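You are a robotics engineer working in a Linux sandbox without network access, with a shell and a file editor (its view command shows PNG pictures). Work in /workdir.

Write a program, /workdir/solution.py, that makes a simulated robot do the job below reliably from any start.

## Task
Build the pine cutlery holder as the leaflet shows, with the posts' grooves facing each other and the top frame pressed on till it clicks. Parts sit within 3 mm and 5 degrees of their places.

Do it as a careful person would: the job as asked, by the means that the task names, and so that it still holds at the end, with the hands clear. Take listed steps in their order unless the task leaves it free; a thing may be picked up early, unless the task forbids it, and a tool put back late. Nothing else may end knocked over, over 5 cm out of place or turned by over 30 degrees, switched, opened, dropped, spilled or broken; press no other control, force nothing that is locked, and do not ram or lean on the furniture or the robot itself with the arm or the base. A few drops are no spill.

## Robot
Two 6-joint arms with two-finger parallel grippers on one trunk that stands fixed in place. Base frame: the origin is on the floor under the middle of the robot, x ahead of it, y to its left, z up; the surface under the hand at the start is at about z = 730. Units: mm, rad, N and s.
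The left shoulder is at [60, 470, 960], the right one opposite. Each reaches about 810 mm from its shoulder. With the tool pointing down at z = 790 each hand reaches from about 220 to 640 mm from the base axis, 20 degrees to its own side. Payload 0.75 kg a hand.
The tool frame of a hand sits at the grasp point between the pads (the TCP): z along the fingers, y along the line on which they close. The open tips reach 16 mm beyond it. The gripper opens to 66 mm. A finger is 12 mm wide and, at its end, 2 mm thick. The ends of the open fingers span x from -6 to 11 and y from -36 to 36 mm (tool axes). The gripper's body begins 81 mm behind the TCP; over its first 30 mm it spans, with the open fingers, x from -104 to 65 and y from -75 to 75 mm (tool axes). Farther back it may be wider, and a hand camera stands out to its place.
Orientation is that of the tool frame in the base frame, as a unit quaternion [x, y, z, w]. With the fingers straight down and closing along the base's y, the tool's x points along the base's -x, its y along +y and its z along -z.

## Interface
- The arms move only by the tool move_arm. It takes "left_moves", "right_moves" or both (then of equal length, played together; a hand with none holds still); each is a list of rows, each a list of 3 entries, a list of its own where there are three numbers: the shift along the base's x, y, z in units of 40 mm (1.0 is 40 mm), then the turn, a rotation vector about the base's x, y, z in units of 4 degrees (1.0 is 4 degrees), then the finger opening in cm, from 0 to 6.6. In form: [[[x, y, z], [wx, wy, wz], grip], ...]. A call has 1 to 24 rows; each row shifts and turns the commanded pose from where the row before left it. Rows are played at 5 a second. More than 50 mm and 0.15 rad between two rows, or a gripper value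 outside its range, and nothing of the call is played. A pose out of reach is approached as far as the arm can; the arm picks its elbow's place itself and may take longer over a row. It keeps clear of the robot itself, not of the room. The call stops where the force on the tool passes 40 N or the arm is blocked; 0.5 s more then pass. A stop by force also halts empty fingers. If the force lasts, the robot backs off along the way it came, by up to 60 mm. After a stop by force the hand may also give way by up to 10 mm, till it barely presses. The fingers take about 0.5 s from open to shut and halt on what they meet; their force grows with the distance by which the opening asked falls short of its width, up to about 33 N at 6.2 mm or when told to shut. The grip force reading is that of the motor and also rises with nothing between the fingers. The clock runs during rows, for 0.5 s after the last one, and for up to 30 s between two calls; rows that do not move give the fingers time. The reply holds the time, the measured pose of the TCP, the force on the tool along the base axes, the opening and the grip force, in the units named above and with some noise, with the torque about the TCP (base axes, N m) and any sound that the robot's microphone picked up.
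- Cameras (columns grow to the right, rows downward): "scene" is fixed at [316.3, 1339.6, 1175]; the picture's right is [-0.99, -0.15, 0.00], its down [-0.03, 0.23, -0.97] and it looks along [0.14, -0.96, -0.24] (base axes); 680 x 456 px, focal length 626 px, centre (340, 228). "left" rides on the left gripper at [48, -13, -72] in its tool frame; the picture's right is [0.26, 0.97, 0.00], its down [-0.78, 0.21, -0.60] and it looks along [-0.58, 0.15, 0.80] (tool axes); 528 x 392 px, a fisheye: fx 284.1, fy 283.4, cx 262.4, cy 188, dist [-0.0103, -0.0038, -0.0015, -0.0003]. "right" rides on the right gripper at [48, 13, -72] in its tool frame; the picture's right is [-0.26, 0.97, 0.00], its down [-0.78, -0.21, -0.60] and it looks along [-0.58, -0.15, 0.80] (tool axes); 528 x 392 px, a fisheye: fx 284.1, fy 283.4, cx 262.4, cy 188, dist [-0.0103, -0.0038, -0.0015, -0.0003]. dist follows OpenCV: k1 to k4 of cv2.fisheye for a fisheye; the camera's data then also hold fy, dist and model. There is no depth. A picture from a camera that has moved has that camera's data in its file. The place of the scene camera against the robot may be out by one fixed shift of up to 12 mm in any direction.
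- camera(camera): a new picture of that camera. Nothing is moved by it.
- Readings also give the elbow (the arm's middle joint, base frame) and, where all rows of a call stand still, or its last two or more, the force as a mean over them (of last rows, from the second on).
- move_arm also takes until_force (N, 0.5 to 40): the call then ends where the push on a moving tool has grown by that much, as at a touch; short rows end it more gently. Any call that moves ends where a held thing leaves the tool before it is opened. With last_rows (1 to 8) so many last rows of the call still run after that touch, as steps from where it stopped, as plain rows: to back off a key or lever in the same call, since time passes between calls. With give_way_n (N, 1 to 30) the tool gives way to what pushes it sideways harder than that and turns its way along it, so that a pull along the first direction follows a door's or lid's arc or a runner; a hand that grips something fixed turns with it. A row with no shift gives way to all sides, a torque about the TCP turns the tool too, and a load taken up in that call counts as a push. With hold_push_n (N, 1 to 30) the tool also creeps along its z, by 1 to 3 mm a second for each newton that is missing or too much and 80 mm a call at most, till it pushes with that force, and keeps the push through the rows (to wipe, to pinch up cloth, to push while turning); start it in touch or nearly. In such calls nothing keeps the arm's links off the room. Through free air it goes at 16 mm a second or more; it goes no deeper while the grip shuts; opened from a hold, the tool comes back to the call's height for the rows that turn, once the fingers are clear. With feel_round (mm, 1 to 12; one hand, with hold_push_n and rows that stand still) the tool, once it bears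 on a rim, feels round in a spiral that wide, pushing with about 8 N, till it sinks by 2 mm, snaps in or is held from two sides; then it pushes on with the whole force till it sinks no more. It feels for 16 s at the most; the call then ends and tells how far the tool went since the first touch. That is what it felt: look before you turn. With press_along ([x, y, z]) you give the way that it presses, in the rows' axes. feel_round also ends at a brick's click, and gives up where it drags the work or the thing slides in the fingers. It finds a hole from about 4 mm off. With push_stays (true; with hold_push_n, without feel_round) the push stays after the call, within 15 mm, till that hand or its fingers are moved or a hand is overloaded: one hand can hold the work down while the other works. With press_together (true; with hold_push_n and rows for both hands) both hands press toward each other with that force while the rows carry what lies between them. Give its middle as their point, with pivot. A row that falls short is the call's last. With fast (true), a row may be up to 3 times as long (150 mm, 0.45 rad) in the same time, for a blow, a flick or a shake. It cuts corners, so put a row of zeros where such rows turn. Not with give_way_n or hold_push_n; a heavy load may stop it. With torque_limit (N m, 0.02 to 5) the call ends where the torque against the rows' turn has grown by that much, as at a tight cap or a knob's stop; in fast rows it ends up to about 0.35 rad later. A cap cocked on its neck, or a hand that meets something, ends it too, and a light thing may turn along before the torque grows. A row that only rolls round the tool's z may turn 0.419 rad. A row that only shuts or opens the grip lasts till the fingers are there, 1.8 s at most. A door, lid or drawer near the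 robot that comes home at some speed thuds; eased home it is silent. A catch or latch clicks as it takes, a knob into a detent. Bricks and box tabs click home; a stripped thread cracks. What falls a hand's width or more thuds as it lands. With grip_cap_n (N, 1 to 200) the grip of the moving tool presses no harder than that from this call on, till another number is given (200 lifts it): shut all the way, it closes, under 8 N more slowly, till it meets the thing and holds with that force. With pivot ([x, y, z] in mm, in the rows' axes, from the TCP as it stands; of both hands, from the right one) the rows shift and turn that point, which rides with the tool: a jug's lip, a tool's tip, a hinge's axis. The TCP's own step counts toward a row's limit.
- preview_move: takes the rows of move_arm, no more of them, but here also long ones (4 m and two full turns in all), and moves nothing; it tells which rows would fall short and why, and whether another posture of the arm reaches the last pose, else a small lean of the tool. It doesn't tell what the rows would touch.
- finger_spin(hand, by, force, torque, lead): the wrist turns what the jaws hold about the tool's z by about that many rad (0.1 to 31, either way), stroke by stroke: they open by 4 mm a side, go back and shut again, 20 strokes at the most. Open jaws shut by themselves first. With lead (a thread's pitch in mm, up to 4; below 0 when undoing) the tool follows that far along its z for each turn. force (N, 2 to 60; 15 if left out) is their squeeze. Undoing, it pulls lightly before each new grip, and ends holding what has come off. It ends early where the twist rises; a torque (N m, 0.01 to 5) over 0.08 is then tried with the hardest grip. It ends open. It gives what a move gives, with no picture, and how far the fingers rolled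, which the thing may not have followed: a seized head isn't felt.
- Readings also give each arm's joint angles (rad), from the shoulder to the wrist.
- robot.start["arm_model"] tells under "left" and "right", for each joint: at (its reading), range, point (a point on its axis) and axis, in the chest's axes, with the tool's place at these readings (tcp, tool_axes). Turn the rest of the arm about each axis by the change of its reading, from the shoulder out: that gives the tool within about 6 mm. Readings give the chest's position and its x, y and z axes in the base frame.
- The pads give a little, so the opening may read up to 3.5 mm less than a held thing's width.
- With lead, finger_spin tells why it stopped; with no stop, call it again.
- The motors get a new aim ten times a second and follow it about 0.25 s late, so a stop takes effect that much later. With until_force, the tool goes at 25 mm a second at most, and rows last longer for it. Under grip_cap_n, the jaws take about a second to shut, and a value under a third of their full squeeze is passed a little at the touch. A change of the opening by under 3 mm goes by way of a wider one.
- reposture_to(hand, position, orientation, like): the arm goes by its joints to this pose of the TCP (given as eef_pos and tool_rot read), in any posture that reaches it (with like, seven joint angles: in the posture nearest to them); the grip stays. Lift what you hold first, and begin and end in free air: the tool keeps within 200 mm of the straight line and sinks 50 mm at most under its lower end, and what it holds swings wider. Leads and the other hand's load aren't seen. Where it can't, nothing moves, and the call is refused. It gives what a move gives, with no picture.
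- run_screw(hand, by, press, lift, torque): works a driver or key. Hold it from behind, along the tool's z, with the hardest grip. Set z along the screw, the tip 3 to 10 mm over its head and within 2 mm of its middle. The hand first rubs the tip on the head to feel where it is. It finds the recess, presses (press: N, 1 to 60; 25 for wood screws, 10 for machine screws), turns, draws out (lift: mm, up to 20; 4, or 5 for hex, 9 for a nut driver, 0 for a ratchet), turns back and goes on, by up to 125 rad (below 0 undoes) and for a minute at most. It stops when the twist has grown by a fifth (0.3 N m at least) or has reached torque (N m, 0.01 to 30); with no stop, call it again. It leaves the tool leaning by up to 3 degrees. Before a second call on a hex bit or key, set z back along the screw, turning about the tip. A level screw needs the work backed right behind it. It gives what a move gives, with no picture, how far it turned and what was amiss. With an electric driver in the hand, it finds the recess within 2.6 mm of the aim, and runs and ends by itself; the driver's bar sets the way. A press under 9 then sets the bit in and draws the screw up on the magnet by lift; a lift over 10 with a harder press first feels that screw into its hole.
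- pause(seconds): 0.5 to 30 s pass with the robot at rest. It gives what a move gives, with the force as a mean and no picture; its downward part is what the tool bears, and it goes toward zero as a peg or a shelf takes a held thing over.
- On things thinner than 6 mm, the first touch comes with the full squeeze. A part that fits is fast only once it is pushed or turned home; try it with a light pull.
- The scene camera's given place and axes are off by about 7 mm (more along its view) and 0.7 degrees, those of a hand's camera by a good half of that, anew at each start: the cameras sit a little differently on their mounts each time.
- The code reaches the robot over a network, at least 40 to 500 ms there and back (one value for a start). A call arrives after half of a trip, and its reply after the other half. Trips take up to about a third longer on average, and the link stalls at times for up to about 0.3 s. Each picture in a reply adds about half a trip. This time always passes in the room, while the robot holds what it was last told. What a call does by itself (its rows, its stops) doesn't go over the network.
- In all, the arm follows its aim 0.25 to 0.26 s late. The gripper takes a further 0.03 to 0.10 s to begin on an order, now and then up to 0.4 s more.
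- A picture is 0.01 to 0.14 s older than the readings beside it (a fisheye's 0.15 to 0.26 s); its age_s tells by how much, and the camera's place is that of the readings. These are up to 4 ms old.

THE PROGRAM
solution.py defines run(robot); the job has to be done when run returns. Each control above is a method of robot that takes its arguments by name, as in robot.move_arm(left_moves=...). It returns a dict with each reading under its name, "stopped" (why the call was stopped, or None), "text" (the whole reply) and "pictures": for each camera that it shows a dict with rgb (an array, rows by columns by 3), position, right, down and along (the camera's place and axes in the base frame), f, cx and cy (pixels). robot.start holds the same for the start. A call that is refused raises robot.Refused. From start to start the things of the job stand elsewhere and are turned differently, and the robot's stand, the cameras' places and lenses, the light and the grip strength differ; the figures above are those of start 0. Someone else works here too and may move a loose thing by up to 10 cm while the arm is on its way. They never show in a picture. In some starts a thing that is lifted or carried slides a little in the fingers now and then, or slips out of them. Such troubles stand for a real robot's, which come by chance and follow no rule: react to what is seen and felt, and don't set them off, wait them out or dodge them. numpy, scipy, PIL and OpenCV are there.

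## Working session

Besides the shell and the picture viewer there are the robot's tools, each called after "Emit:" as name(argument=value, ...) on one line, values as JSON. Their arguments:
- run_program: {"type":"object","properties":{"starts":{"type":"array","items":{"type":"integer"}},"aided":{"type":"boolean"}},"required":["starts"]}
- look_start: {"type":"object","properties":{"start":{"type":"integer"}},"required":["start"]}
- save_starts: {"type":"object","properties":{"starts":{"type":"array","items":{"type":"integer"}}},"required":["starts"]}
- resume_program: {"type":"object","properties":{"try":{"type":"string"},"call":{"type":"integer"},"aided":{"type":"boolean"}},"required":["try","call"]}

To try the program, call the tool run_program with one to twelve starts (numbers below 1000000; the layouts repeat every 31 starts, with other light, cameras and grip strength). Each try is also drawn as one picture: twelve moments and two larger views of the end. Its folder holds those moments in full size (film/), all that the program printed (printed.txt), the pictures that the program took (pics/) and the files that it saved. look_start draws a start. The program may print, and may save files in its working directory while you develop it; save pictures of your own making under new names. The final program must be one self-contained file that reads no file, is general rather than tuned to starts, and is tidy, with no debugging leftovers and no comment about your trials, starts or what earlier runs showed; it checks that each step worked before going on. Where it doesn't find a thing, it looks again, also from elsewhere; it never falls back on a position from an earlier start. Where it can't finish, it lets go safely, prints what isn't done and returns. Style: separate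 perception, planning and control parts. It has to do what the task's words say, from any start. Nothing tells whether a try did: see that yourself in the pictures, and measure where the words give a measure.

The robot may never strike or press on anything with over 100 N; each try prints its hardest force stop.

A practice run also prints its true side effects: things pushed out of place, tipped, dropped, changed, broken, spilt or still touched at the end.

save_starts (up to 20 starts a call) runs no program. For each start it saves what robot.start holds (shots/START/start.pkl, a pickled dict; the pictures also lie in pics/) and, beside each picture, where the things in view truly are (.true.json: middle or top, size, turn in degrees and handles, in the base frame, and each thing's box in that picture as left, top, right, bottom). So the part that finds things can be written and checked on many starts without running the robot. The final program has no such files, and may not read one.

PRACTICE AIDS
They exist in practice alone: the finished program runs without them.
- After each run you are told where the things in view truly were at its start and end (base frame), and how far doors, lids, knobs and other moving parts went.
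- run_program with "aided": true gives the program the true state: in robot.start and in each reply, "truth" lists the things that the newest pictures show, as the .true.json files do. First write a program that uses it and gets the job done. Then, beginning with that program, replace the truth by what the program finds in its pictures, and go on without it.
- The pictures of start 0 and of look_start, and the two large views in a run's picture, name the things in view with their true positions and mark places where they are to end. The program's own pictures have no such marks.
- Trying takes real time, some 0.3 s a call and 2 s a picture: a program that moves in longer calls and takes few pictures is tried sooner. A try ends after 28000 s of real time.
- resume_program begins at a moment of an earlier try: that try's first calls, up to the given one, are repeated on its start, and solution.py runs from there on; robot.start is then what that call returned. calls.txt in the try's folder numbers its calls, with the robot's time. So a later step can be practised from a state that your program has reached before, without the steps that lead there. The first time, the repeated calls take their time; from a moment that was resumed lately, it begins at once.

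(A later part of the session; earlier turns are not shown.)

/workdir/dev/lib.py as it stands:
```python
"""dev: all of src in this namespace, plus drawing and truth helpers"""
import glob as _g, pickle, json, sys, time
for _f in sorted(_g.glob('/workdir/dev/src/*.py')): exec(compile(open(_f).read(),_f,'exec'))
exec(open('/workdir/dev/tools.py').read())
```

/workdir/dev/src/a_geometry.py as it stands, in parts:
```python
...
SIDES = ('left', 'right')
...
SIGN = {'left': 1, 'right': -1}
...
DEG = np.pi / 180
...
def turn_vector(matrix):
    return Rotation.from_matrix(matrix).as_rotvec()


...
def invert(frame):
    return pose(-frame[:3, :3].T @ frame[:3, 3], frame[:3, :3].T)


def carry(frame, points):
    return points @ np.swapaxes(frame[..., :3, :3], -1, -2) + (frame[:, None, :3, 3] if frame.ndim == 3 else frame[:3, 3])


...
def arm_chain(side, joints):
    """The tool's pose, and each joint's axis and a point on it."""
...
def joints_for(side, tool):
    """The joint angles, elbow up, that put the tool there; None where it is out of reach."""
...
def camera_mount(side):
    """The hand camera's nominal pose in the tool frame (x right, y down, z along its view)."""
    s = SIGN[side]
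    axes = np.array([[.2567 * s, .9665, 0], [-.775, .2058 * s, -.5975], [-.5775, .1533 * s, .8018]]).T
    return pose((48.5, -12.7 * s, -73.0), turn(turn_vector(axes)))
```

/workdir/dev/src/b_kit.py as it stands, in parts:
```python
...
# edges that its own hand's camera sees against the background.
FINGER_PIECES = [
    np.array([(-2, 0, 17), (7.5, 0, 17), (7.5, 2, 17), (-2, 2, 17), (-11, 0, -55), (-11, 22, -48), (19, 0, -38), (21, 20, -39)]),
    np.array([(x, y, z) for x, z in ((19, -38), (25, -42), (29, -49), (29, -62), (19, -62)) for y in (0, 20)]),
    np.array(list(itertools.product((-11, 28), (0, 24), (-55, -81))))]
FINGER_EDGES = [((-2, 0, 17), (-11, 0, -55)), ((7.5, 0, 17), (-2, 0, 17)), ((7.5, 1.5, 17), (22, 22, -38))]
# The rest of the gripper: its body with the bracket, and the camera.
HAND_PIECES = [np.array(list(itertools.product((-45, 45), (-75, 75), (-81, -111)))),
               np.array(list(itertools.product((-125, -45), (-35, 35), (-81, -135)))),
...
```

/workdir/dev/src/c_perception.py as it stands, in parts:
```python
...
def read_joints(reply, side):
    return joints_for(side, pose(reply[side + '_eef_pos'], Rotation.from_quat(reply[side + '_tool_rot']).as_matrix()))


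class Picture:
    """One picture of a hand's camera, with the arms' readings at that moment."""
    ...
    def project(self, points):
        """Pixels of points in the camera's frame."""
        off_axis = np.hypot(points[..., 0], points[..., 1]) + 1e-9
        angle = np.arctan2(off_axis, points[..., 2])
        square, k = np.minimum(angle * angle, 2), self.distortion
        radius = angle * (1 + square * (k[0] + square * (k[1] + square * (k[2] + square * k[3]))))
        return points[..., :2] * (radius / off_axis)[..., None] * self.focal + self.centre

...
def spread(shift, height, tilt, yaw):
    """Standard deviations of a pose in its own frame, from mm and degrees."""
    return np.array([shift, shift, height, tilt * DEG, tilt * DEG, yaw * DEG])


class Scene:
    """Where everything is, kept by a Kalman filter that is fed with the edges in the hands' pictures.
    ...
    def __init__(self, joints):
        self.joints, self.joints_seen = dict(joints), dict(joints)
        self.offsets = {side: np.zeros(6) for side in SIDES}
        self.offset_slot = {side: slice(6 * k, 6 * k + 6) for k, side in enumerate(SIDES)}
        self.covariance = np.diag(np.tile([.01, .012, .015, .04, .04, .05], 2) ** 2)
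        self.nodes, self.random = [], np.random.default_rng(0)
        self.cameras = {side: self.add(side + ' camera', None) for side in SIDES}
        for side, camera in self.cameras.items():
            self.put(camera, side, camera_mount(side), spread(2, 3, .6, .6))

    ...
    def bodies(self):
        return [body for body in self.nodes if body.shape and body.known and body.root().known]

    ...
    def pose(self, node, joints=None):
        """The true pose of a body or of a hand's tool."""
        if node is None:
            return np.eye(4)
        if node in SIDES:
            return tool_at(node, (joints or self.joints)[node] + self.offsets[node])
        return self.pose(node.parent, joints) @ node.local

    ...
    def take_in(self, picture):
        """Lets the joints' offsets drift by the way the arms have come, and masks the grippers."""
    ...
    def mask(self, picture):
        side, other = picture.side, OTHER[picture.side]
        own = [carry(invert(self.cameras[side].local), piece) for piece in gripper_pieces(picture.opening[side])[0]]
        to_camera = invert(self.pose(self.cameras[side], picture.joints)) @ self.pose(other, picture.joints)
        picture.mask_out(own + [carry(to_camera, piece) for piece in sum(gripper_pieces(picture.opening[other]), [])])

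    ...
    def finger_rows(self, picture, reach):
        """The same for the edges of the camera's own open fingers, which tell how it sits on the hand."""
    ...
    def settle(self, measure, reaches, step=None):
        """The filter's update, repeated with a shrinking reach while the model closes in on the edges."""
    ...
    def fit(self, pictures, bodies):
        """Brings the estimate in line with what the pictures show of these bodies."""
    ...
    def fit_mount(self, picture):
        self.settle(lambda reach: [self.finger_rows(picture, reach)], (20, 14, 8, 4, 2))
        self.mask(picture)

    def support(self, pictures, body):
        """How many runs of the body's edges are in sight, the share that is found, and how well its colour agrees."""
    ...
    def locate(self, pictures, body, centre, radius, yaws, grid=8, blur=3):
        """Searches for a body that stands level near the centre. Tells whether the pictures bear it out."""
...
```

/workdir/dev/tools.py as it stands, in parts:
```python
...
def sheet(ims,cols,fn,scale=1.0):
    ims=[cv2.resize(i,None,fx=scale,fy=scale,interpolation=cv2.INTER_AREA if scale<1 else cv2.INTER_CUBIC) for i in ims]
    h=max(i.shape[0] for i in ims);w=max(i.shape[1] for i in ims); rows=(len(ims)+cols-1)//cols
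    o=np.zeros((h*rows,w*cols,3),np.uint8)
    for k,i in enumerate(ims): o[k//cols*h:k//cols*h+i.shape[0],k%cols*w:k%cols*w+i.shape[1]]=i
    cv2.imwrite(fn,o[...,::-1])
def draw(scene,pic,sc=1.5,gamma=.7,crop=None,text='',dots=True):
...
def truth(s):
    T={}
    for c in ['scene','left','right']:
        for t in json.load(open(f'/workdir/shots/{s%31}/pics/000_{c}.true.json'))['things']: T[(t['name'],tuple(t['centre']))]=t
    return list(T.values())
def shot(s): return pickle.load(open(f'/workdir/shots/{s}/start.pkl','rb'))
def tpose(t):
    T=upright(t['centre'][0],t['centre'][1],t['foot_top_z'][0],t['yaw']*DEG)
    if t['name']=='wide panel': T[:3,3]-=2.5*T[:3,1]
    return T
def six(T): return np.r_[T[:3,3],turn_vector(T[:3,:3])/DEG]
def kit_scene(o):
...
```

Emit:
run_program(starts=[0,16])

```text
start 0: the program ran to its end; ended at 476 s after 237 calls; force stops 0; side effects: none; picture: runs/010_start0/film.png
truly, at the start (base frame, mm): pine base middle [480.0, 100.0, 740.0], turned 98.0 degrees; corner post middle [395.0, 462.0, 793.0], turned 0.0 degrees; corner post middle [394.0, 396.0, 793.0], turned -90.0 degrees; corner post middle [394.0, 330.0, 793.0], turned 180.0 degrees; corner post middle [393.0, 264.0, 793.0], turned 0.0 degrees; wide panel middle [477.0, 362.0, 782.0], turned 90.0 degrees; wide panel middle [562.0, 361.0, 782.0], turned 90.0 degrees; narrow panel middle [370.0, -128.0, 782.0], turned -86.0 degrees; narrow panel middle [455.0, -122.0, 782.0], turned -86.0 degrees; narrow panel middle [539.0, -117.0, 782.0], turned -86.0 degrees; top frame middle [369.0, -272.0, 752.0], turned -107.0 degrees; post board middle [479.0, 362.0, 743.0], turned -90.0 degrees; panel board middle [459.0, -197.0, 743.0],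 turned -86.0 degrees
truly, at the end (base frame, mm): pine base middle [480.0, 100.0, 740.0], turned 98.0 degrees; corner post middle [395.0, 462.0, 793.0], turned 0.0 degrees; corner post middle [394.0, 396.0, 793.0], turned -90.0 degrees; corner post middle [394.0, 330.0, 793.0], turned 180.0 degrees; corner post middle [393.0, 264.0, 793.0], turned 0.0 degrees; wide panel middle [477.0, 362.0, 782.0], turned 90.0 degrees; wide panel middle [562.0, 361.0, 782.0], turned 90.0 degrees; narrow panel middle [370.0, -128.0, 782.0], turned -86.0 degrees; narrow panel middle [455.0, -122.0, 782.0], turned -86.0 degrees; narrow panel middle [539.0, -117.0, 782.0], turned -86.0 degrees; top frame middle [369.0, -272.0, 752.0], turned -107.0 degrees; post board middle [479.0, 362.0, 743.0], turned -90.0 degrees; panel board middle [459.0, -197.0, 743.0], turned -86.0 degrees
truly, parts that move: kettle lid turns from 0 (shut) to 82 (open) degrees: -0 at the start, -0 to -0 on the way, -0 at the end
repo left 1.1 [-4.94 18.19  1.07  0.05 -3.13 -6.94] sag [0.   8.77 7.99 0.   0.   0.  ] None []
repo right 3.2 [ 4.47 18.85 -2.84  0.55  4.57  6.5 ] sag [0.   8.77 7.99 0.   0.   0.  ] None []
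[3.08 1.36 0.63 0.83 1.25 0.76 0.87 0.86 0.71] [-1.05 -0.38 -3.98 -0.42  0.69  0.94] [ 5.07 12.6   5.52  0.64  1.21  1.05]
[1.47 0.62 0.62 1.13 0.54 1.96 0.88 0.57 0.44] [-0.42  0.38 -1.77  1.88  0.71 -2.12] [2.93 7.89 8.12 1.56 0.45 2.19]
[0.66 1.04 0.65 0.72 0.75 1.85 1.01 1.4  0.9 ] [ 2.15  0.12 -2.4  -4.53 -0.01  4.03] [4.44 7.67 6.65 2.5  1.47 2.19]
[1.96 2.92 1.04 1.   2.34 0.31 0.48 2.9  0.94] [ 1.23 -0.3  -2.92 -0.49 -0.13  1.74] [ 2.95 12.09  7.76  4.    3.    4.07]
[0.99 0.19 1.81 2.11 0.75 0.61 0.94 0.2  0.42] [ 5.66 -0.83 -2.41 -5.4   2.95  8.26] [4.26 8.48 8.09 0.86 0.45 1.05]
[2.68 0.49 0.36 0.23 0.75 0.5  1.09 2.51 0.58] [ 1.52 -1.07 -2.8  -4.14 -1.92  3.48] [ 4.44 10.09  7.51  1.62  1.4   1.06]
[1.02 0.75 0.46 0.47 1.41 1.77 0.25 1.08 0.47] [ 1.   -2.14 -0.18  0.7  -3.23  2.63] [ 4.45 10.85  7.29  1.07  1.98  1.11]
[0.83 1.59 1.21 1.34 1.28 1.36 1.4  0.73 0.56] [-0.46 -4.02  2.26  0.92 -1.06  0.11] [3.72 8.95 6.98 0.88 0.96 2.58]
[2.52 1.01 0.31 1.3  2.02 2.14 0.4  1.91 1.5 ] [-3.25 -2.42 -1.    3.09  1.13 -1.89] [ 4.6  12.51  8.86  0.94  0.52  2.26]
[1.03 2.27 1.17 1.69 1.81 2.25 0.6  0.15 0.34] [-2.18 -1.06 -0.14  3.12  1.9  -3.07] [ 5.55 13.84  8.27  1.51  0.45  2.13]

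start 16: the program ran to its end; ended at 459 s after 237 calls; force stops 0; side effects: none; picture: runs/010_start16/film.png
truly, at the start (base frame, mm): pine base middle [523.0, -130.0, 740.0], turned 171.0 degrees; corner post middle [452.0, 257.0, 793.0], turned -16.0 degrees; corner post middle [434.0, 194.0, 793.0], turned -106.0 degrees; corner post middle [416.0, 131.0, 793.0], turned 164.0 degrees; corner post middle [397.0, 67.0, 793.0], turned -16.0 degrees; wide panel middle [504.0, 138.0, 782.0], turned 74.0 degrees; wide panel middle [585.0, 115.0, 782.0], turned 74.0 degrees; narrow panel middle [372.0, -318.0, 782.0], turned -94.0 degrees; narrow panel middle [456.0, -324.0, 782.0], turned -94.0 degrees; narrow panel middle [541.0, -329.0, 782.0], turned -94.0 degrees; top frame middle [470.0, -507.0, 752.0], turned 40.0 degrees; post board middle [506.0, 138.0, 743.0], turned -106.0 degrees; panel board middle [452.0, -399.0, 743.0], turned -94.0 degrees; silver sachet middle [687.0, -102.0, 733.0]
truly, at the end (base frame, mm): pine base middle [523.0, -130.0, 740.0], turned 171.0 degrees; corner post middle [452.0, 257.0, 793.0], turned -16.0 degrees; corner post middle [416.0, 131.0, 793.0], turned 164.0 degrees; corner post middle [397.0, 67.0, 793.0], turned -16.0 degrees; wide panel middle [504.0, 138.0, 782.0], turned 74.0 degrees; wide panel middle [585.0, 115.0, 782.0], turned 74.0 degrees; narrow panel middle [372.0, -318.0, 782.0], turned -94.0 degrees; narrow panel middle [456.0, -324.0, 782.0], turned -94.0 degrees; narrow panel middle [541.0, -329.0, 782.0], turned -94.0 degrees; top frame middle [470.0, -507.0, 752.0], turned 40.0 degrees; panel board middle [452.0, -399.0, 743.0], turned -94.0 degrees; post board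 middle [506.0, 138.0, 743.0], turned -106.0 degrees
truly, parts that move: kettle lid turns from 0 (shut) to 82 (open) degrees: -0 at the start, -0 to -0 on the way, -0 at the end; kettle switch turns from 0 (shut) to 14 (open) degrees: 0 at the start, 0 to 0 on the way, 0 at the end
repo left 1.9 [ 6.13 20.05 -1.3   0.56  1.84  6.15] sag [0.   8.77 7.99 0.   0.   0.  ] None []
repo right 3.3 [ 5.95 18.43 -0.15 -1.5  -1.14  3.89] sag [0.   8.77 7.99 0.   0.   0.  ] None []
[1.29 3.8  1.08 0.53 0.51 0.71 1.2  1.51 1.74] [-0.34  0.15 -0.7   4.13 -3.01 -2.63] [ 4.54 12.6   4.88  2.19  1.92  1.85]
[0.59 0.59 0.24 1.77 1.52 0.73 1.24 0.53 0.3 ] [ 2.09 -1.41 -0.49 -0.11 -1.05  1.31] [4.97 8.98 5.5  0.64 3.   2.7 ]
[2.46 0.77 0.44 0.69 0.09 1.37 1.32 0.21 2.58] [ 2.81 -5.27  2.24 -3.99  2.83  2.89] [4.61 6.95 4.93 0.6  0.45 1.61]
[0.33 2.01 3.17 1.28 0.1  1.65 1.55 1.66 1.65] [ 2.28 -6.38  3.97 -2.08 -1.53  3.85] [ 4.95 12.41  2.44  0.6   0.45  2.2 ]
[0.53 1.45 1.09 0.96 2.   1.39 0.93 0.2  1.22] [ 1.43 -7.39  0.36  0.3   6.26 -1.1 ] [3.88 8.9  3.33 1.42 0.45 1.4 ]
[1.31 0.73 1.02 1.62 0.58 0.89 1.76 0.6  0.41] [-1.93  1.13 -1.49 -1.26 -0.61  0.34] [4.75 8.87 9.37 1.67 1.31 1.96]
[0.82 1.34 1.83 2.1  1.58 0.94 0.8  2.94 1.7 ] [ 0.48 -0.45  1.69 -0.1  -3.43  2.2 ] [ 3.62 10.1   4.93  0.6   0.45  1.83]
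[1.7  1.44 1.46 1.23 0.15 0.15 1.49 1.33 1.5 ] [-2.48  1.22  0.75  2.42 -3.99 -2.39] [4.68 8.49 5.44 0.77 1.27 2.52]
[1.07 1.56 2.78 1.66 0.35 1.69 0.74 0.1  2.35] [-0.34  0.55  0.81  3.99  0.07 -2.36] [ 4.72 10.44  5.04  2.9   1.81  3.68]
[2.98 1.44 2.43 1.48 1.49 0.61 0.41 1.68 2.26] [-1.22 -0.05  1.7   3.4  -0.04 -2.41] [ 4.14 11.99  5.52  3.05  0.45  2.26]
```

```bash
cd /workdir; ls runs
```

```text
002_start1
004_start0
005_start0
006_start0
007_start0
008_start0
008_start24
009_start0
009_start16
010_start0
010_start16
```

```bash
cd /workdir; ls -la --time-style=full-iso runs/010_start0 runs/010_start16 runs/010_start0/pics | cut -c30-120 | head -40; cat > dev/t11.py <<'E'
from lib import *
for run in('010_start0','010_start16'):
  log=pickle.load(open(f'runs/{run}/log.pkl','rb'))
  for side in SIDES:
    rows=[]
    for l in log:
        if l[0]=='id' and l[1]==side:
            _,s,q,w,qc,qr=l
            tool,ax,pt=arm_chain(s,q); g=ax@np.cross(tool[:3,2],-Z); gx=ax@np.cross(tool[:3,0],-Z)
            rows.append((q,(qc-qr)*1e3,w,g,gx))
    q,e,w,g,gx=map(np.array,zip(*rows)); print(run,side)
    for j in range(6):
        a=np.sin(q[:,1]+.197); b=np.sin(q[:,1]+q[:,2]); one=a*0+1
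        cols={0:[one],1:[one,a,b],2:[one,b,g[:,2]],5:[one]}.get(j,[one,g[:,j]])
        A=np.array([w[:,j]]+cols).T; x=np.linalg.lstsq(A,e[:,j],rcond=None)[0]; r=e[:,j]-A@x
        load=np.abs(A[:,1:]@x[1:]); A2=np.c_[A,w[:,j]*load]; x2=np.linalg.lstsq(A2,e[:,j],rcond=None)[0]
        print(' ',j,x,'sd',r.std().round(2),'mad',np.median(np.abs(r)).round(2),'| load-dep',x2[[0,-1]],(e[:,j]-A2@x2).std().round(2))
log=pickle.load(open('runs/008_start0/log.pkl','rb'))
for tag,s,T,o in log:
    if tag in('tiny','rep1','rep20'): print(tag,(joints_for(s,T)-read_joints(o,s))*1e3,np.array(o['left_joint angles'])[[0,1,3,4,5,6]].tolist(),np.array(o['left_eef_pos'])-T[:3,3],o['time'])
E
python dev/t11.py
```

```text
 4096 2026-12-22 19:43:17.939457774 +0000 .
 4096 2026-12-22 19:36:11.847442200 +0000 ..
 4770 1970-01-01 00:00:00.000000000 +0000 calls.txt
 4096 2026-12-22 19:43:17.903457772 +0000 film
42297 1970-01-01 00:00:00.000000000 +0000 film.png
21985 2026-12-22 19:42:49.555456736 +0000 log.pkl
 4096 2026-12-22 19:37:15.963444544 +0000 pics
 1399 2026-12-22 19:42:31.049877470 +0000 printed.txt
44116 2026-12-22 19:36:11.019299091 +0000 solution.py



96 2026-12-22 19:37:15.963444544 +0000 .
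96 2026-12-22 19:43:17.939457774 +0000 ..
74 1970-01-01 00:00:00.000000000 +0000 000_left.json
35 1970-01-01 00:00:00.000000000 +0000 000_left.png
77 1970-01-01 00:00:00.000000000 +0000 000_right.json
77 1970-01-01 00:00:00.000000000 +0000 000_right.png
97 1970-01-01 00:00:00.000000000 +0000 000_scene.json
50 1970-01-01 00:00:00.000000000 +0000 000_scene.png
73 1970-01-01 00:00:00.000000000 +0000 002_left.json
95 1970-01-01 00:00:00.000000000 +0000 002_left.png
78 1970-01-01 00:00:00.000000000 +0000 004_right.json
09 1970-01-01 00:00:00.000000000 +0000 004_right.png
73 1970-01-01 00:00:00.000000000 +0000 007_left.json
08 1970-01-01 00:00:00.000000000 +0000 007_left.png
77 1970-01-01 00:00:00.000000000 +0000 009_left.json
73 1970-01-01 00:00:00.000000000 +0000 009_left.png
75 1970-01-01 00:00:00.000000000 +0000 012_left.json
56 1970-01-01 00:00:00.000000000 +0000 012_left.png
74 1970-01-01 00:00:00.000000000 +0000 015_left.json
13 1970-01-01 00:00:00.000000000 +0000 015_left.png
73 1970-01-01 00:00:00.000000000 +0000 018_left.json
54 1970-01-01 00:00:00.000000000 +0000 018_left.png
74 1970-01-01 00:00:00.000000000 +0000 020_left.json
01 1970-01-01 00:00:00.000000000 +0000 020_left.png
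75 1970-01-01 00:00:00.000000000 +0000 022_left.json
01 1970-01-01 00:00:00.000000000 +0000 022_left.png
010_start0 left
  0 [3.03 0.61] sd 2.17 mad 1.49 | load-dep [2.21 1.34] 2.17
  1 [ 11.27   6.41  -8.89 -20.17] sd 3.29 mad 2.35 | load-dep [2.84 0.53] 3.06
  2 [  9.23  26.28 -38.61 -10.22] sd 3.66 mad 2.71 | load-dep [5.73 0.3 ] 3.62
  3 [ 2.35 -1.6   1.75] sd 3.71 mad 2.49 | load-dep [-5.22  4.9 ] 3.6
  4 [ 2.02 -1.56 -3.77] sd 2.95 mad 1.98 | load-dep [-3.67  2.45] 2.63
  5 [2.57 2.4 ] sd 4.54 mad 2.29 | load-dep [0.38 0.91] 4.54
010_start0 right
  0 [ 3.95 -1.39] sd 2.73 mad 2.37 | load-dep [1.35 1.87] 2.73
  1 [ 11.07 -30.02 -20.72  22.96] sd 2.11 mad 1.6 | load-dep [7.92 0.18] 2.03
  2 [  7.91 -41.37  35.27   5.66] sd 3.66 mad 2.2 | load-dep [13.89 -0.79] 3.54
  3 [ 1.82  1.03 -6.96] sd 2.72 mad 2.07 | load-dep [0.69 0.75] 2.66
  4 [ 1.28 -1.93 -8.03] sd 3.5 mad 1.58 | load-dep [-1.77  0.88] 3.41
  5 [ 3.26 -0.52] sd 4.4 mad 3.22 | load-dep [2.57 1.33] 4.4
010_start16 left
  0 [4.5  1.35] sd 2.49 mad 1.84 | load-dep [1.59 2.15] 2.49
  1 [ 10.6   -4.48 -10.68 -13.4 ] sd 2.86 mad 2.18 | load-dep [3.72 0.32] 2.76
  2 [ 6.3  -0.79 -4.57 -2.64] sd 3.91 mad 2.17 | load-dep [-4.03  1.85] 3.85
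  3 [  1.11  -2.7  -21.85] sd 2.76 mad 1.36 | load-dep [-0.08  0.34] 2.71
  4 [  0.84   1.06 -13.66] sd 3.62 mad 3.1 | load-dep [-0.58  0.73] 3.41
  5 [2.83 3.16] sd 4.58 mad 2.36 | load-dep [0.26 0.82] 4.58
010_start16 right
  0 [ 3.91 -1.01] sd 2.05 mad 1.23 | load-dep [1.94 1.96] 2.05
  1 [  9.8   11.29  -4.27 -28.21] sd 3.58 mad 2.61 | load-dep [-11.98   1.33] 2.92
  2 [ 6.14  1.41 -9.68 -1.9 ] sd 4.32 mad 2.92 | load-dep [32.81 -3.36] 4.16
  3 [ 0.51  0.61 -4.89] sd 3.2 mad 1.47 | load-dep [ 1.66 -1.19] 3.14
  4 [ 0.67 -2.74 -4.97] sd 3.05 mad 1.76 | load-dep [ 2.57 -0.52] 3.04
  5 [ 4.7  -0.72] sd 4.36 mad 2.81 | load-dep [3.09 2.23] 4.36
rep1 [  2.47   3.32  -9.74 -11.52  10.15   6.16] [0.812, 0.534, 1.44, -0.005, 0.728, 0.031] [-0.7  0.5 -0.8] 355.1
rep1 [  2.48   4.68  -8.8  -12.16   7.68   8.47] [0.812, 0.534, 1.438, -0.005, 0.73, 0.031] [-0.8  0.5  0.1] 359.1
rep1 [  2.38   2.7   -6.76 -12.7    7.46  10.58] [0.812, 0.534, 1.438, -0.005, 0.73, 0.03] [-0.6  0.1 -0.3] 363.3
rep1 [  2.77   4.83 -12.63 -12.93  11.2   11.09] [0.812, 0.534, 1.443, -0.005, 0.726, 0.03] [-1.1  0.9 -0.9] 367.4
rep1 [  2.48   5.09 -12.35 -12.74  10.67  10.69] [0.813, 0.532, 1.442, -0.005, 0.728, 0.03] [-1.2  0.8 -0.7] 371.7
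rep1 [ 1.45  3.08 -9.04 -8.82  8.71  5.42] [0.813, 0.534, 1.44, -0.007, 0.728, 0.03] [-0.9  0.4 -0.8] 375.8
rep20 [  1.1    4.54  -9.72 -12.12   8.98   9.73] [0.813, 0.534, 1.438, -0.007, 0.731, 0.03] [-1.4  0.  -0.2] 412.1
rep20 [  1.99   4.78 -12.86 -15.97  12.52  14.81] [0.813, 0.532, 1.443, -0.007, 0.726, 0.03] [-1.6  0.2 -0.9] 420.2
rep20 [  0.84   2.73  -6.57 -11.96   7.64   9.38] [0.813, 0.534, 1.438, -0.007, 0.73, 0.03] [-1.1 -0.5 -0.2] 428.2
rep20 [  1.12   2.38  -8.43 -10.66   7.26   8.89] [0.813, 0.536, 1.44, -0.007, 0.73, 0.03] [-1.3  0.2 -1.1] 436.1
rep20 [  1.22   5.67 -11.68 -12.19   9.81   9.89] [0.813, 0.532, 1.442, -0.007, 0.728, 0.03] [-1.6  0.3 -0.2] 444.2
rep20 [  0.97   2.74  -8.39 -12.03   9.45   9.55] [0.813, 0.536, 1.438, -0.007, 0.73, 0.03] [-1.2 -0.3 -0.7] 452.1
tiny [  0.63   1.32  -5.74 -10.13   5.23   7.31] [0.813, 0.536, 1.438, -0.007, 0.73, 0.03] [-1.2 -0.2 -0.9] 453.0
tiny [  0.63   1.63  -6.65 -10.13   5.82   7.3 ] [0.813, 0.536, 1.438, -0.007, 0.73, 0.03] [-1.3 -0.1 -1. ] 453.9
tiny [  0.77   1.99  -6.92 -10.23   5.73   7.51] [0.813, 0.536, 1.438, -0.007, 0.73, 0.03] [-1.3  0.  -0.9] 454.8
tiny [  1.26   2.23 -10.06 -12.23  11.63   9.96] [0.813, 0.538, 1.442, -0.007, 0.724, 0.03] [-1.2 -0.1 -1.4] 455.7
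tiny [  0.77   1.44  -7.41 -10.24   6.78   7.52] [0.813, 0.538, 1.442, -0.007, 0.724, 0.03] [-1.3  0.  -1.3] 456.6
tiny [  0.76   1.88  -8.18 -10.24   7.11   7.52] [0.813, 0.538, 1.442, -0.007, 0.724, 0.03] [-1.4  0.1 -1.3] 457.5
tiny [  0.6    2.68  -9.21 -10.14   7.34   7.31] [0.813, 0.538, 1.442, -0.007, 0.724, 0.03] [-1.6  0.2 -1.2] 458.4
tiny [  1.1    2.97  -9.91 -12.18  10.74   9.82] [0.813, 0.538, 1.443, -0.007, 0.721, 0.03] [-1.3 -0.1 -1. ] 459.3
tiny [  1.1    3.41 -10.69 -12.19  11.07   9.82] [0.813, 0.538, 1.443, -0.007, 0.721, 0.03] [-1.4  0.  -1. ] 460.1
tiny [  1.25   3.47 -10.06 -12.3   10.39  10.05] [0.813, 0.538, 1.443, -0.007, 0.719, 0.03] [-1.3  0.  -0.8] 461.1
tiny [  1.24   4.05 -10.71 -12.31  10.46  10.05] [0.813, 0.538, 1.443, -0.007, 0.719, 0.03] [-1.4  0.1 -0.7] 462.0
tiny [  1.24   4.18 -10.58 -12.32  10.2   10.07] [0.813, 0.539, 1.445, -0.007, 0.719, 0.03] [-1.4  0.1 -0.6] 462.9
tiny [  1.09   3.84 -11.44 -12.22  11.4    9.86] [0.813, 0.539, 1.447, -0.007, 0.717, 0.03] [-1.5  0.1 -1. ] 463.8
tiny [  0.31   2.36  -9.4  -10.01   7.85   6.97] [0.813, 0.541, 1.447, -0.007, 0.717, 0.03] [-1.7  0.1 -1.4] 464.7
tiny [  0.31   2.35  -9.39 -10.02   7.85   6.98] [0.813, 0.541, 1.447, -0.007, 0.716, 0.03] [-1.7  0.1 -1.4] 465.6
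```

```bash
cd /workdir; cat > dev/t9.py <<'E'
from lib import *
import lib
groups=[(side,[Picture(shot(s)['pictures'][side],shot(s),side)]) for s in range(31) for side in SIDES]
for run in('010_start0','010_start16'):
    log=pickle.load(open(f'runs/{run}/log.pkl','rb'))
    for side in SIDES: groups.append((side,[Picture(l[2]['pictures'][side],l[2],side) for l in log if l[0]=='finger' and l[1]==side]))
print([p.opening for p in groups[-1][1]])
E=np.array([((1.08,-1.27,16.07),(-19.59,3.88,-52.64)),((7.81,-1.13,13.5),(-1.75,-1.25,13.07)),((9.6,-1.6,16.72),(21.21,21.6,-38.98))])
for it in range(7):
    lib.FINGER_EDGES[:]=[tuple(map(tuple,e)) for e in E]
    H=np.zeros((18,18)); g=np.zeros(18); M=[]; res=[]
    for side,ps in groups:
        p=ps[0]; S=Scene(p.joints); S.fit_mount(p); cam=S.cameras[side]
        for p in ps[1:3]: S.settle(lambda reach:[S.finger_rows(p,reach)],(4,2))
        d=invert(camera_mount(side))@cam.local; m=np.r_[d[:3,3],turn_vector(d[:3,:3])]
        Jm,Je,r,w=[],[],[],[]
        for p in ps[:4]:
            J,r_,pl,pr=S.finger_rows(p,2 if len(ps)==1 or it>3 else 6); J=J[:,cam.slot]; G=-J[:,:3]@cam.local[:3,:3].T
            Q=np.zeros((len(r_),18)); sh=np.linspace(.15,.85,16).reshape(-1,2).mean(1); k=0
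            for e in range(3):
                for sg in(-1,1):
                    for t in sh:
                        Q[k,6*e:6*e+3]=G[k]*(1,sg,1)*(1-t); Q[k,6*e+3:6*e+6]=G[k]*(1,sg,1)*t; k+=1
            Jm.append(J);Je.append(Q);r.append(r_);w.append(pl/(1+(r_/(.7 if len(ps)==1 or it>3 else 3))**2)**2/.4**2*(1 if len(ps)==1 else 5))
        Jm,Je,r,w=map(np.concatenate,(Jm,Je,r,w))
        P0=np.diag(1/spread(2.2,3.5,.4,.4)**2)
        A=Jm.T@(Jm*w[:,None])+P0; Bm=Jm.T@(Je*w[:,None]); a=Jm.T@(w*r)-P0@m
        H+=Je.T@(Je*w[:,None])-Bm.T@np.linalg.solve(A,Bm); g+=Je.T@(w*r)-Bm.T@np.linalg.solve(A,a)
        M.append(np.r_[(cam.local[:3,3]-camera_mount(side)[:3,3])*(1,SIGN[side],1),m[3:]/DEG]); res.append((np.abs(r)<.6).mean())
    pri=np.tile([3.,3,3],6); pri[[2,5,14,17,6,9]]=.01
    x=np.linalg.solve(H+np.diag(1/pri**2),g); E=E+x.reshape(3,2,3)
    M=np.array(M)
    if it>4: print(E.reshape(3,6),'\n mean',M.mean(0),'sd',M.std(0),'inl',np.percentile(res,[0,10,50]),np.array(res[-4:]))
print(np.sqrt(np.diag(np.linalg.inv(H+np.diag(1/pri**2)))),M[-4:])
ims=[]
for side,ps in groups[-2:]:
    S=Scene(ps[0].joints); S.fit_mount(ps[0])
    for p in (ps[0],ps[2],ps[4]):
        S.mask(p); im=draw(S,p,1)
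        for e in E:
            for s in(-1,1):
                for u in p.project(carry(invert(S.cameras[side].local),(e[0]+np.linspace(0,1,15)[:,None]*(e[1]-e[0])+Y*p.opening[side]/2)*(1,s,1))): cv2.circle(im,tuple(u.round().astype(int)),1,(0,255,0))
        ims.append(im)
sheet(ims,3,'view/a.png')
E
python dev/t9.py
```

```text
[{'left': 66.0, 'right': 65.8}, {'left': 66.0, 'right': 50.0}, {'left': 66.0, 'right': 35.2}, {'left': 66.0, 'right': 19.9}, {'left': 66.0, 'right': 8.1}]
[[ -1.05  -0.04  16.07 -26.12   6.97 -52.64]
 [  7.81   0.02  16.2   -1.75  -0.11  15.87]
 [  8.55   1.89  16.72  19.7   26.24 -38.98]] 
 mean [ 0.    0.02  0.   -0.05  0.06  0.06] sd [2.82 2.04 3.75 0.25 0.25 0.45] inl [0.5  0.96 0.99] [0.98 0.96 0.96 0.99]
[[ -1.05  -0.04  16.07 -26.12   6.97 -52.64]
 [  7.81   0.02  16.2   -1.75  -0.11  15.87]
 [  8.54   1.9   16.72  19.7   26.23 -38.98]] 
 mean [ 0.    0.02  0.   -0.05  0.06  0.06] sd [2.82 2.03 3.74 0.25 0.25 0.45] inl [0.52 0.96 0.99] [0.98 0.96 0.96 0.99]
[0.4  0.04 0.01 0.4  0.05 0.01 0.01 0.02 0.38 0.01 0.02 0.38 0.31 0.19 0.01 0.3  0.19 0.01] [[ 0.96 -1.18 -2.33 -0.07 -0.    0.3 ]
 [ 5.19  2.57 -5.81 -0.21  0.09 -0.05]
 [ 0.11 -2.06 -1.09  0.03  0.24  0.05]
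 [-1.97  1.67  2.98 -0.38 -0.34 -0.05]]
```

View /workdir/view/a.png

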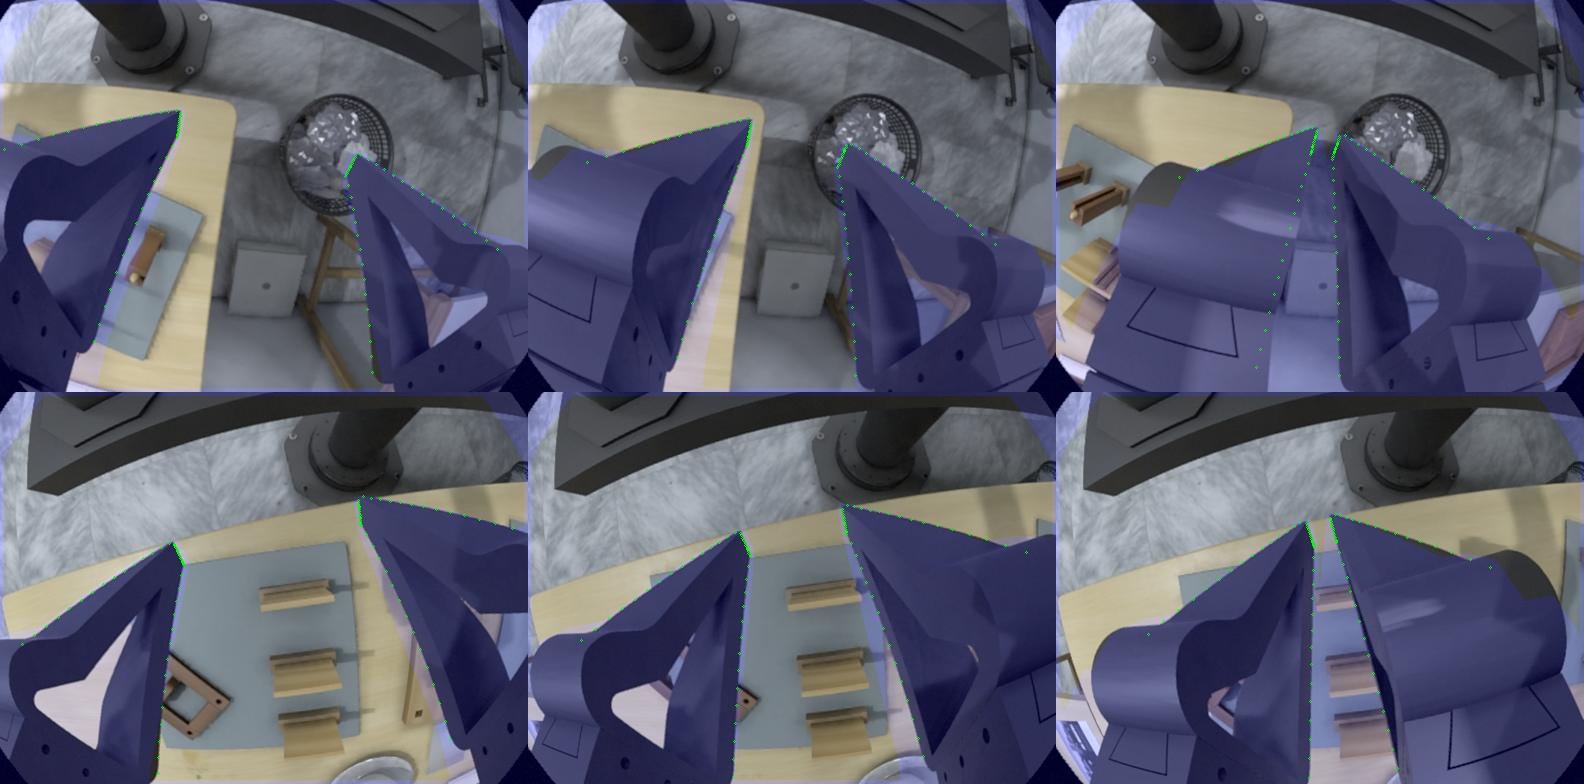

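```bash
cd /workdir; python - <<'E'
p='dev/src/b_kit.py'; s=open(p).read()
a=s.index("FINGER_PIECES = ["); b=s.index("# The rest of the gripper")
s=s[:a]+'''FINGER_PIECES = [
    np.array([(-1.5, 0, 16), (8, 0, 16), (8.5, 2, 16), (-1.5, 2, 16), (-26, 7, -53), (-26, 30, -50), (17, 5.5, -38), (19.7, 26, -39)]),
    np.array([(x, y, z) for x, z in ((14, -35), (21, -38), (26.5, -46), (26.5, -60), (14, -60)) for y in (6, 30)]),
    np.array(list(itertools.product((-26, 24), (7, 30), (-53, -81))))]
FINGER_EDGES = [((-1.05, 0, 16.07), (-26.12, 6.97, -52.64)), ((7.81, 0, 16.2), (-1.75, -.1, 15.87)),
                ((8.54, 1.9, 16.72), (19.7, 26.23, -38.98))]
'''+s[b:]
open(p,'w').write(s)
p='dev/src/c_perception.py'; s=open(p).read()
s=s.replace("spread(2, 3, .6, .6)","spread(2.5, 3.5, .35, .45)")
open(p,'w').write(s)
E
cat > dev/t12.py <<'E'
from lib import *
ims=[]
for run,st in(('010_start0',0),('010_start16',16)):
    log=pickle.load(open(f'runs/{run}/log.pkl','rb')); o=shot(st); S,B=kit_scene(o); TT={t['name']:tpose(t) for t in truth(st)}
    seen={s:[] for s in SIDES}; white={}
    for l in log:
        if l[0]!='survey': continue
        side=l[1]; t0=time.time(); p=Picture(l[2]['pictures'][side],l[2],side); S.take_in(p); S.fit_mount(p); seen[side].append(p)
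        n='post board' if side=='left' else 'panel board'
        if S.bodies(): S.fit([p],S.bodies())
        if not B[n].known: print(n,S.locate([p],B[n],np.array([420,260 if side=='left' else -300,730]),160,np.arange(-115,-64,10)*DEG,20,6),S.last)
        for m,c,rad in(('pine base',[430,-20,730],180),('top frame',[420,-380,738],200)):
            if not B[m].known and B['panel board'].known: print(m,S.locate([p],B[m],np.array(c),rad,np.arange(0,180,10)*DEG),S.last)
        print(side,round(time.time()-t0,2),'white',p.white,'off',S.offsets[side]*1e3,[tuple(np.round(S.support([p],B[k]),2).tolist()) for k in(n,'pine base') if B[k].known])
        if st==16: ims.append(draw(S,p,1))
    for k,b in B.items():
        if k in TT and b.known: print(k,six(invert(TT[k])@S.pose(b)))
        elif b.known: print(k,six(b.local))
sheet(ims,3,'view/a.png')
E
python dev/t12.py
```

```text
post board True (np.float64(712.0), np.float64(0.848314606741573), np.float64(0.8797014210458285))
left 0.35 white [0.01 0.27] off [  1.82  -3.91   2.3  -18.2  -21.12  28.21] [(74.0, 0.95, 0.98)]
panel board True (np.float64(127.0), np.float64(0.7716535433070866), np.float64(0.8437764615561036))
pine base True (np.float64(80.0), np.float64(0.825), np.float64(0.9455782312925172))
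top frame True (np.float64(235.0), np.float64(0.7914893617021277), np.float64(0.7487179487179487))
right 2.66 white [0.05 0.26] off [ -2.63  -7.93   2.82 -43.48  -3.55 -42.91] [(65.0, 0.85, 0.96), (80.0, 0.81, 0.95)]
left 0.29 white [0.01 0.27] off [  9.46  16.27 -17.6  -15.93 -25.28  11.72] [(74.0, 0.96, 0.98), (78.0, 0.83, 0.95)]
left 0.22 white [0.01 0.27] off [ 10.05  18.59 -20.19 -15.49 -23.39  12.52] [(38.0, 0.92, 0.97), (143.0, 0.8, 0.97)]
left 0.2 white [0.01 0.28] off [  8.96  16.32 -14.54 -16.45 -25.55  10.83] [(61.0, 0.98, 0.99), (84.0, 0.85, 0.95)]
right 0.17 white [0.05 0.26] off [  7.65  -4.16  -0.75 -38.74  -2.01 -45.75] [(61.0, 0.84, 0.97), (0.0, 0.0, 0.0)]
right 0.2 white [0.05 0.3 ] off [  8.01  -4.31  -1.52 -38.57  -0.2  -45.55] [(51.0, 1.0, 0.96), (122.0, 0.8, 0.98)]
right 0.14 white [0.04 0.25] off [  8.5   -4.06  -1.58 -42.25  -0.01 -43.23] [(21.0, 0.95, 0.94), (0.0, 0.0, 0.0)]
post board [ 5.47  7.3  -0.15 -0.08  0.01 -1.07]
post0 [-101.18  -84.75    7.98    0.26   -0.13   89.8 ]
post1 [-34.69 -84.8    8.06   0.17  -0.03   0.34]
post2 [ 31.82 -84.57   7.97   0.18  -0.02 -89.77]
post3 [ 98.36 -84.68   7.95  -0.17  -0.16  90.08]
wide4 [  -0.26    0.76    8.05   -0.07    0.53 -179.57]
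wide5 [  -0.26   85.86    8.11    0.03    0.56 -179.74]
panel board [ 6.44  1.08  0.05  0.01  0.05 -1.06]
narrow0 [-75.13 -84.68   7.98   0.06  -0.15   0.06]
narrow1 [-75.31   0.22   8.11  -0.17   0.21  -0.06]
narrow2 [-75.37  85.31   8.02  -0.32   0.39   0.15]
pine base [-5.94 -3.66  0.01 -0.14  0.02 -0.99]
top frame [  4.98   2.36   0.1    0.12   0.   179.76]Traceback (most recent call last):
  File "/workdir/dev/t12.py", line 4, in <module>
    log=pickle.load(open(f'runs/{run}/log.pkl','rb')); o=shot(st); S,B=kit_scene(o); TT={t['name']:tpose(t) for t in truth(st)}
                                                                                                   ~~~~~^^^
  File "<string>", line 26, in tpose
KeyError: 'foot_top_z'
```

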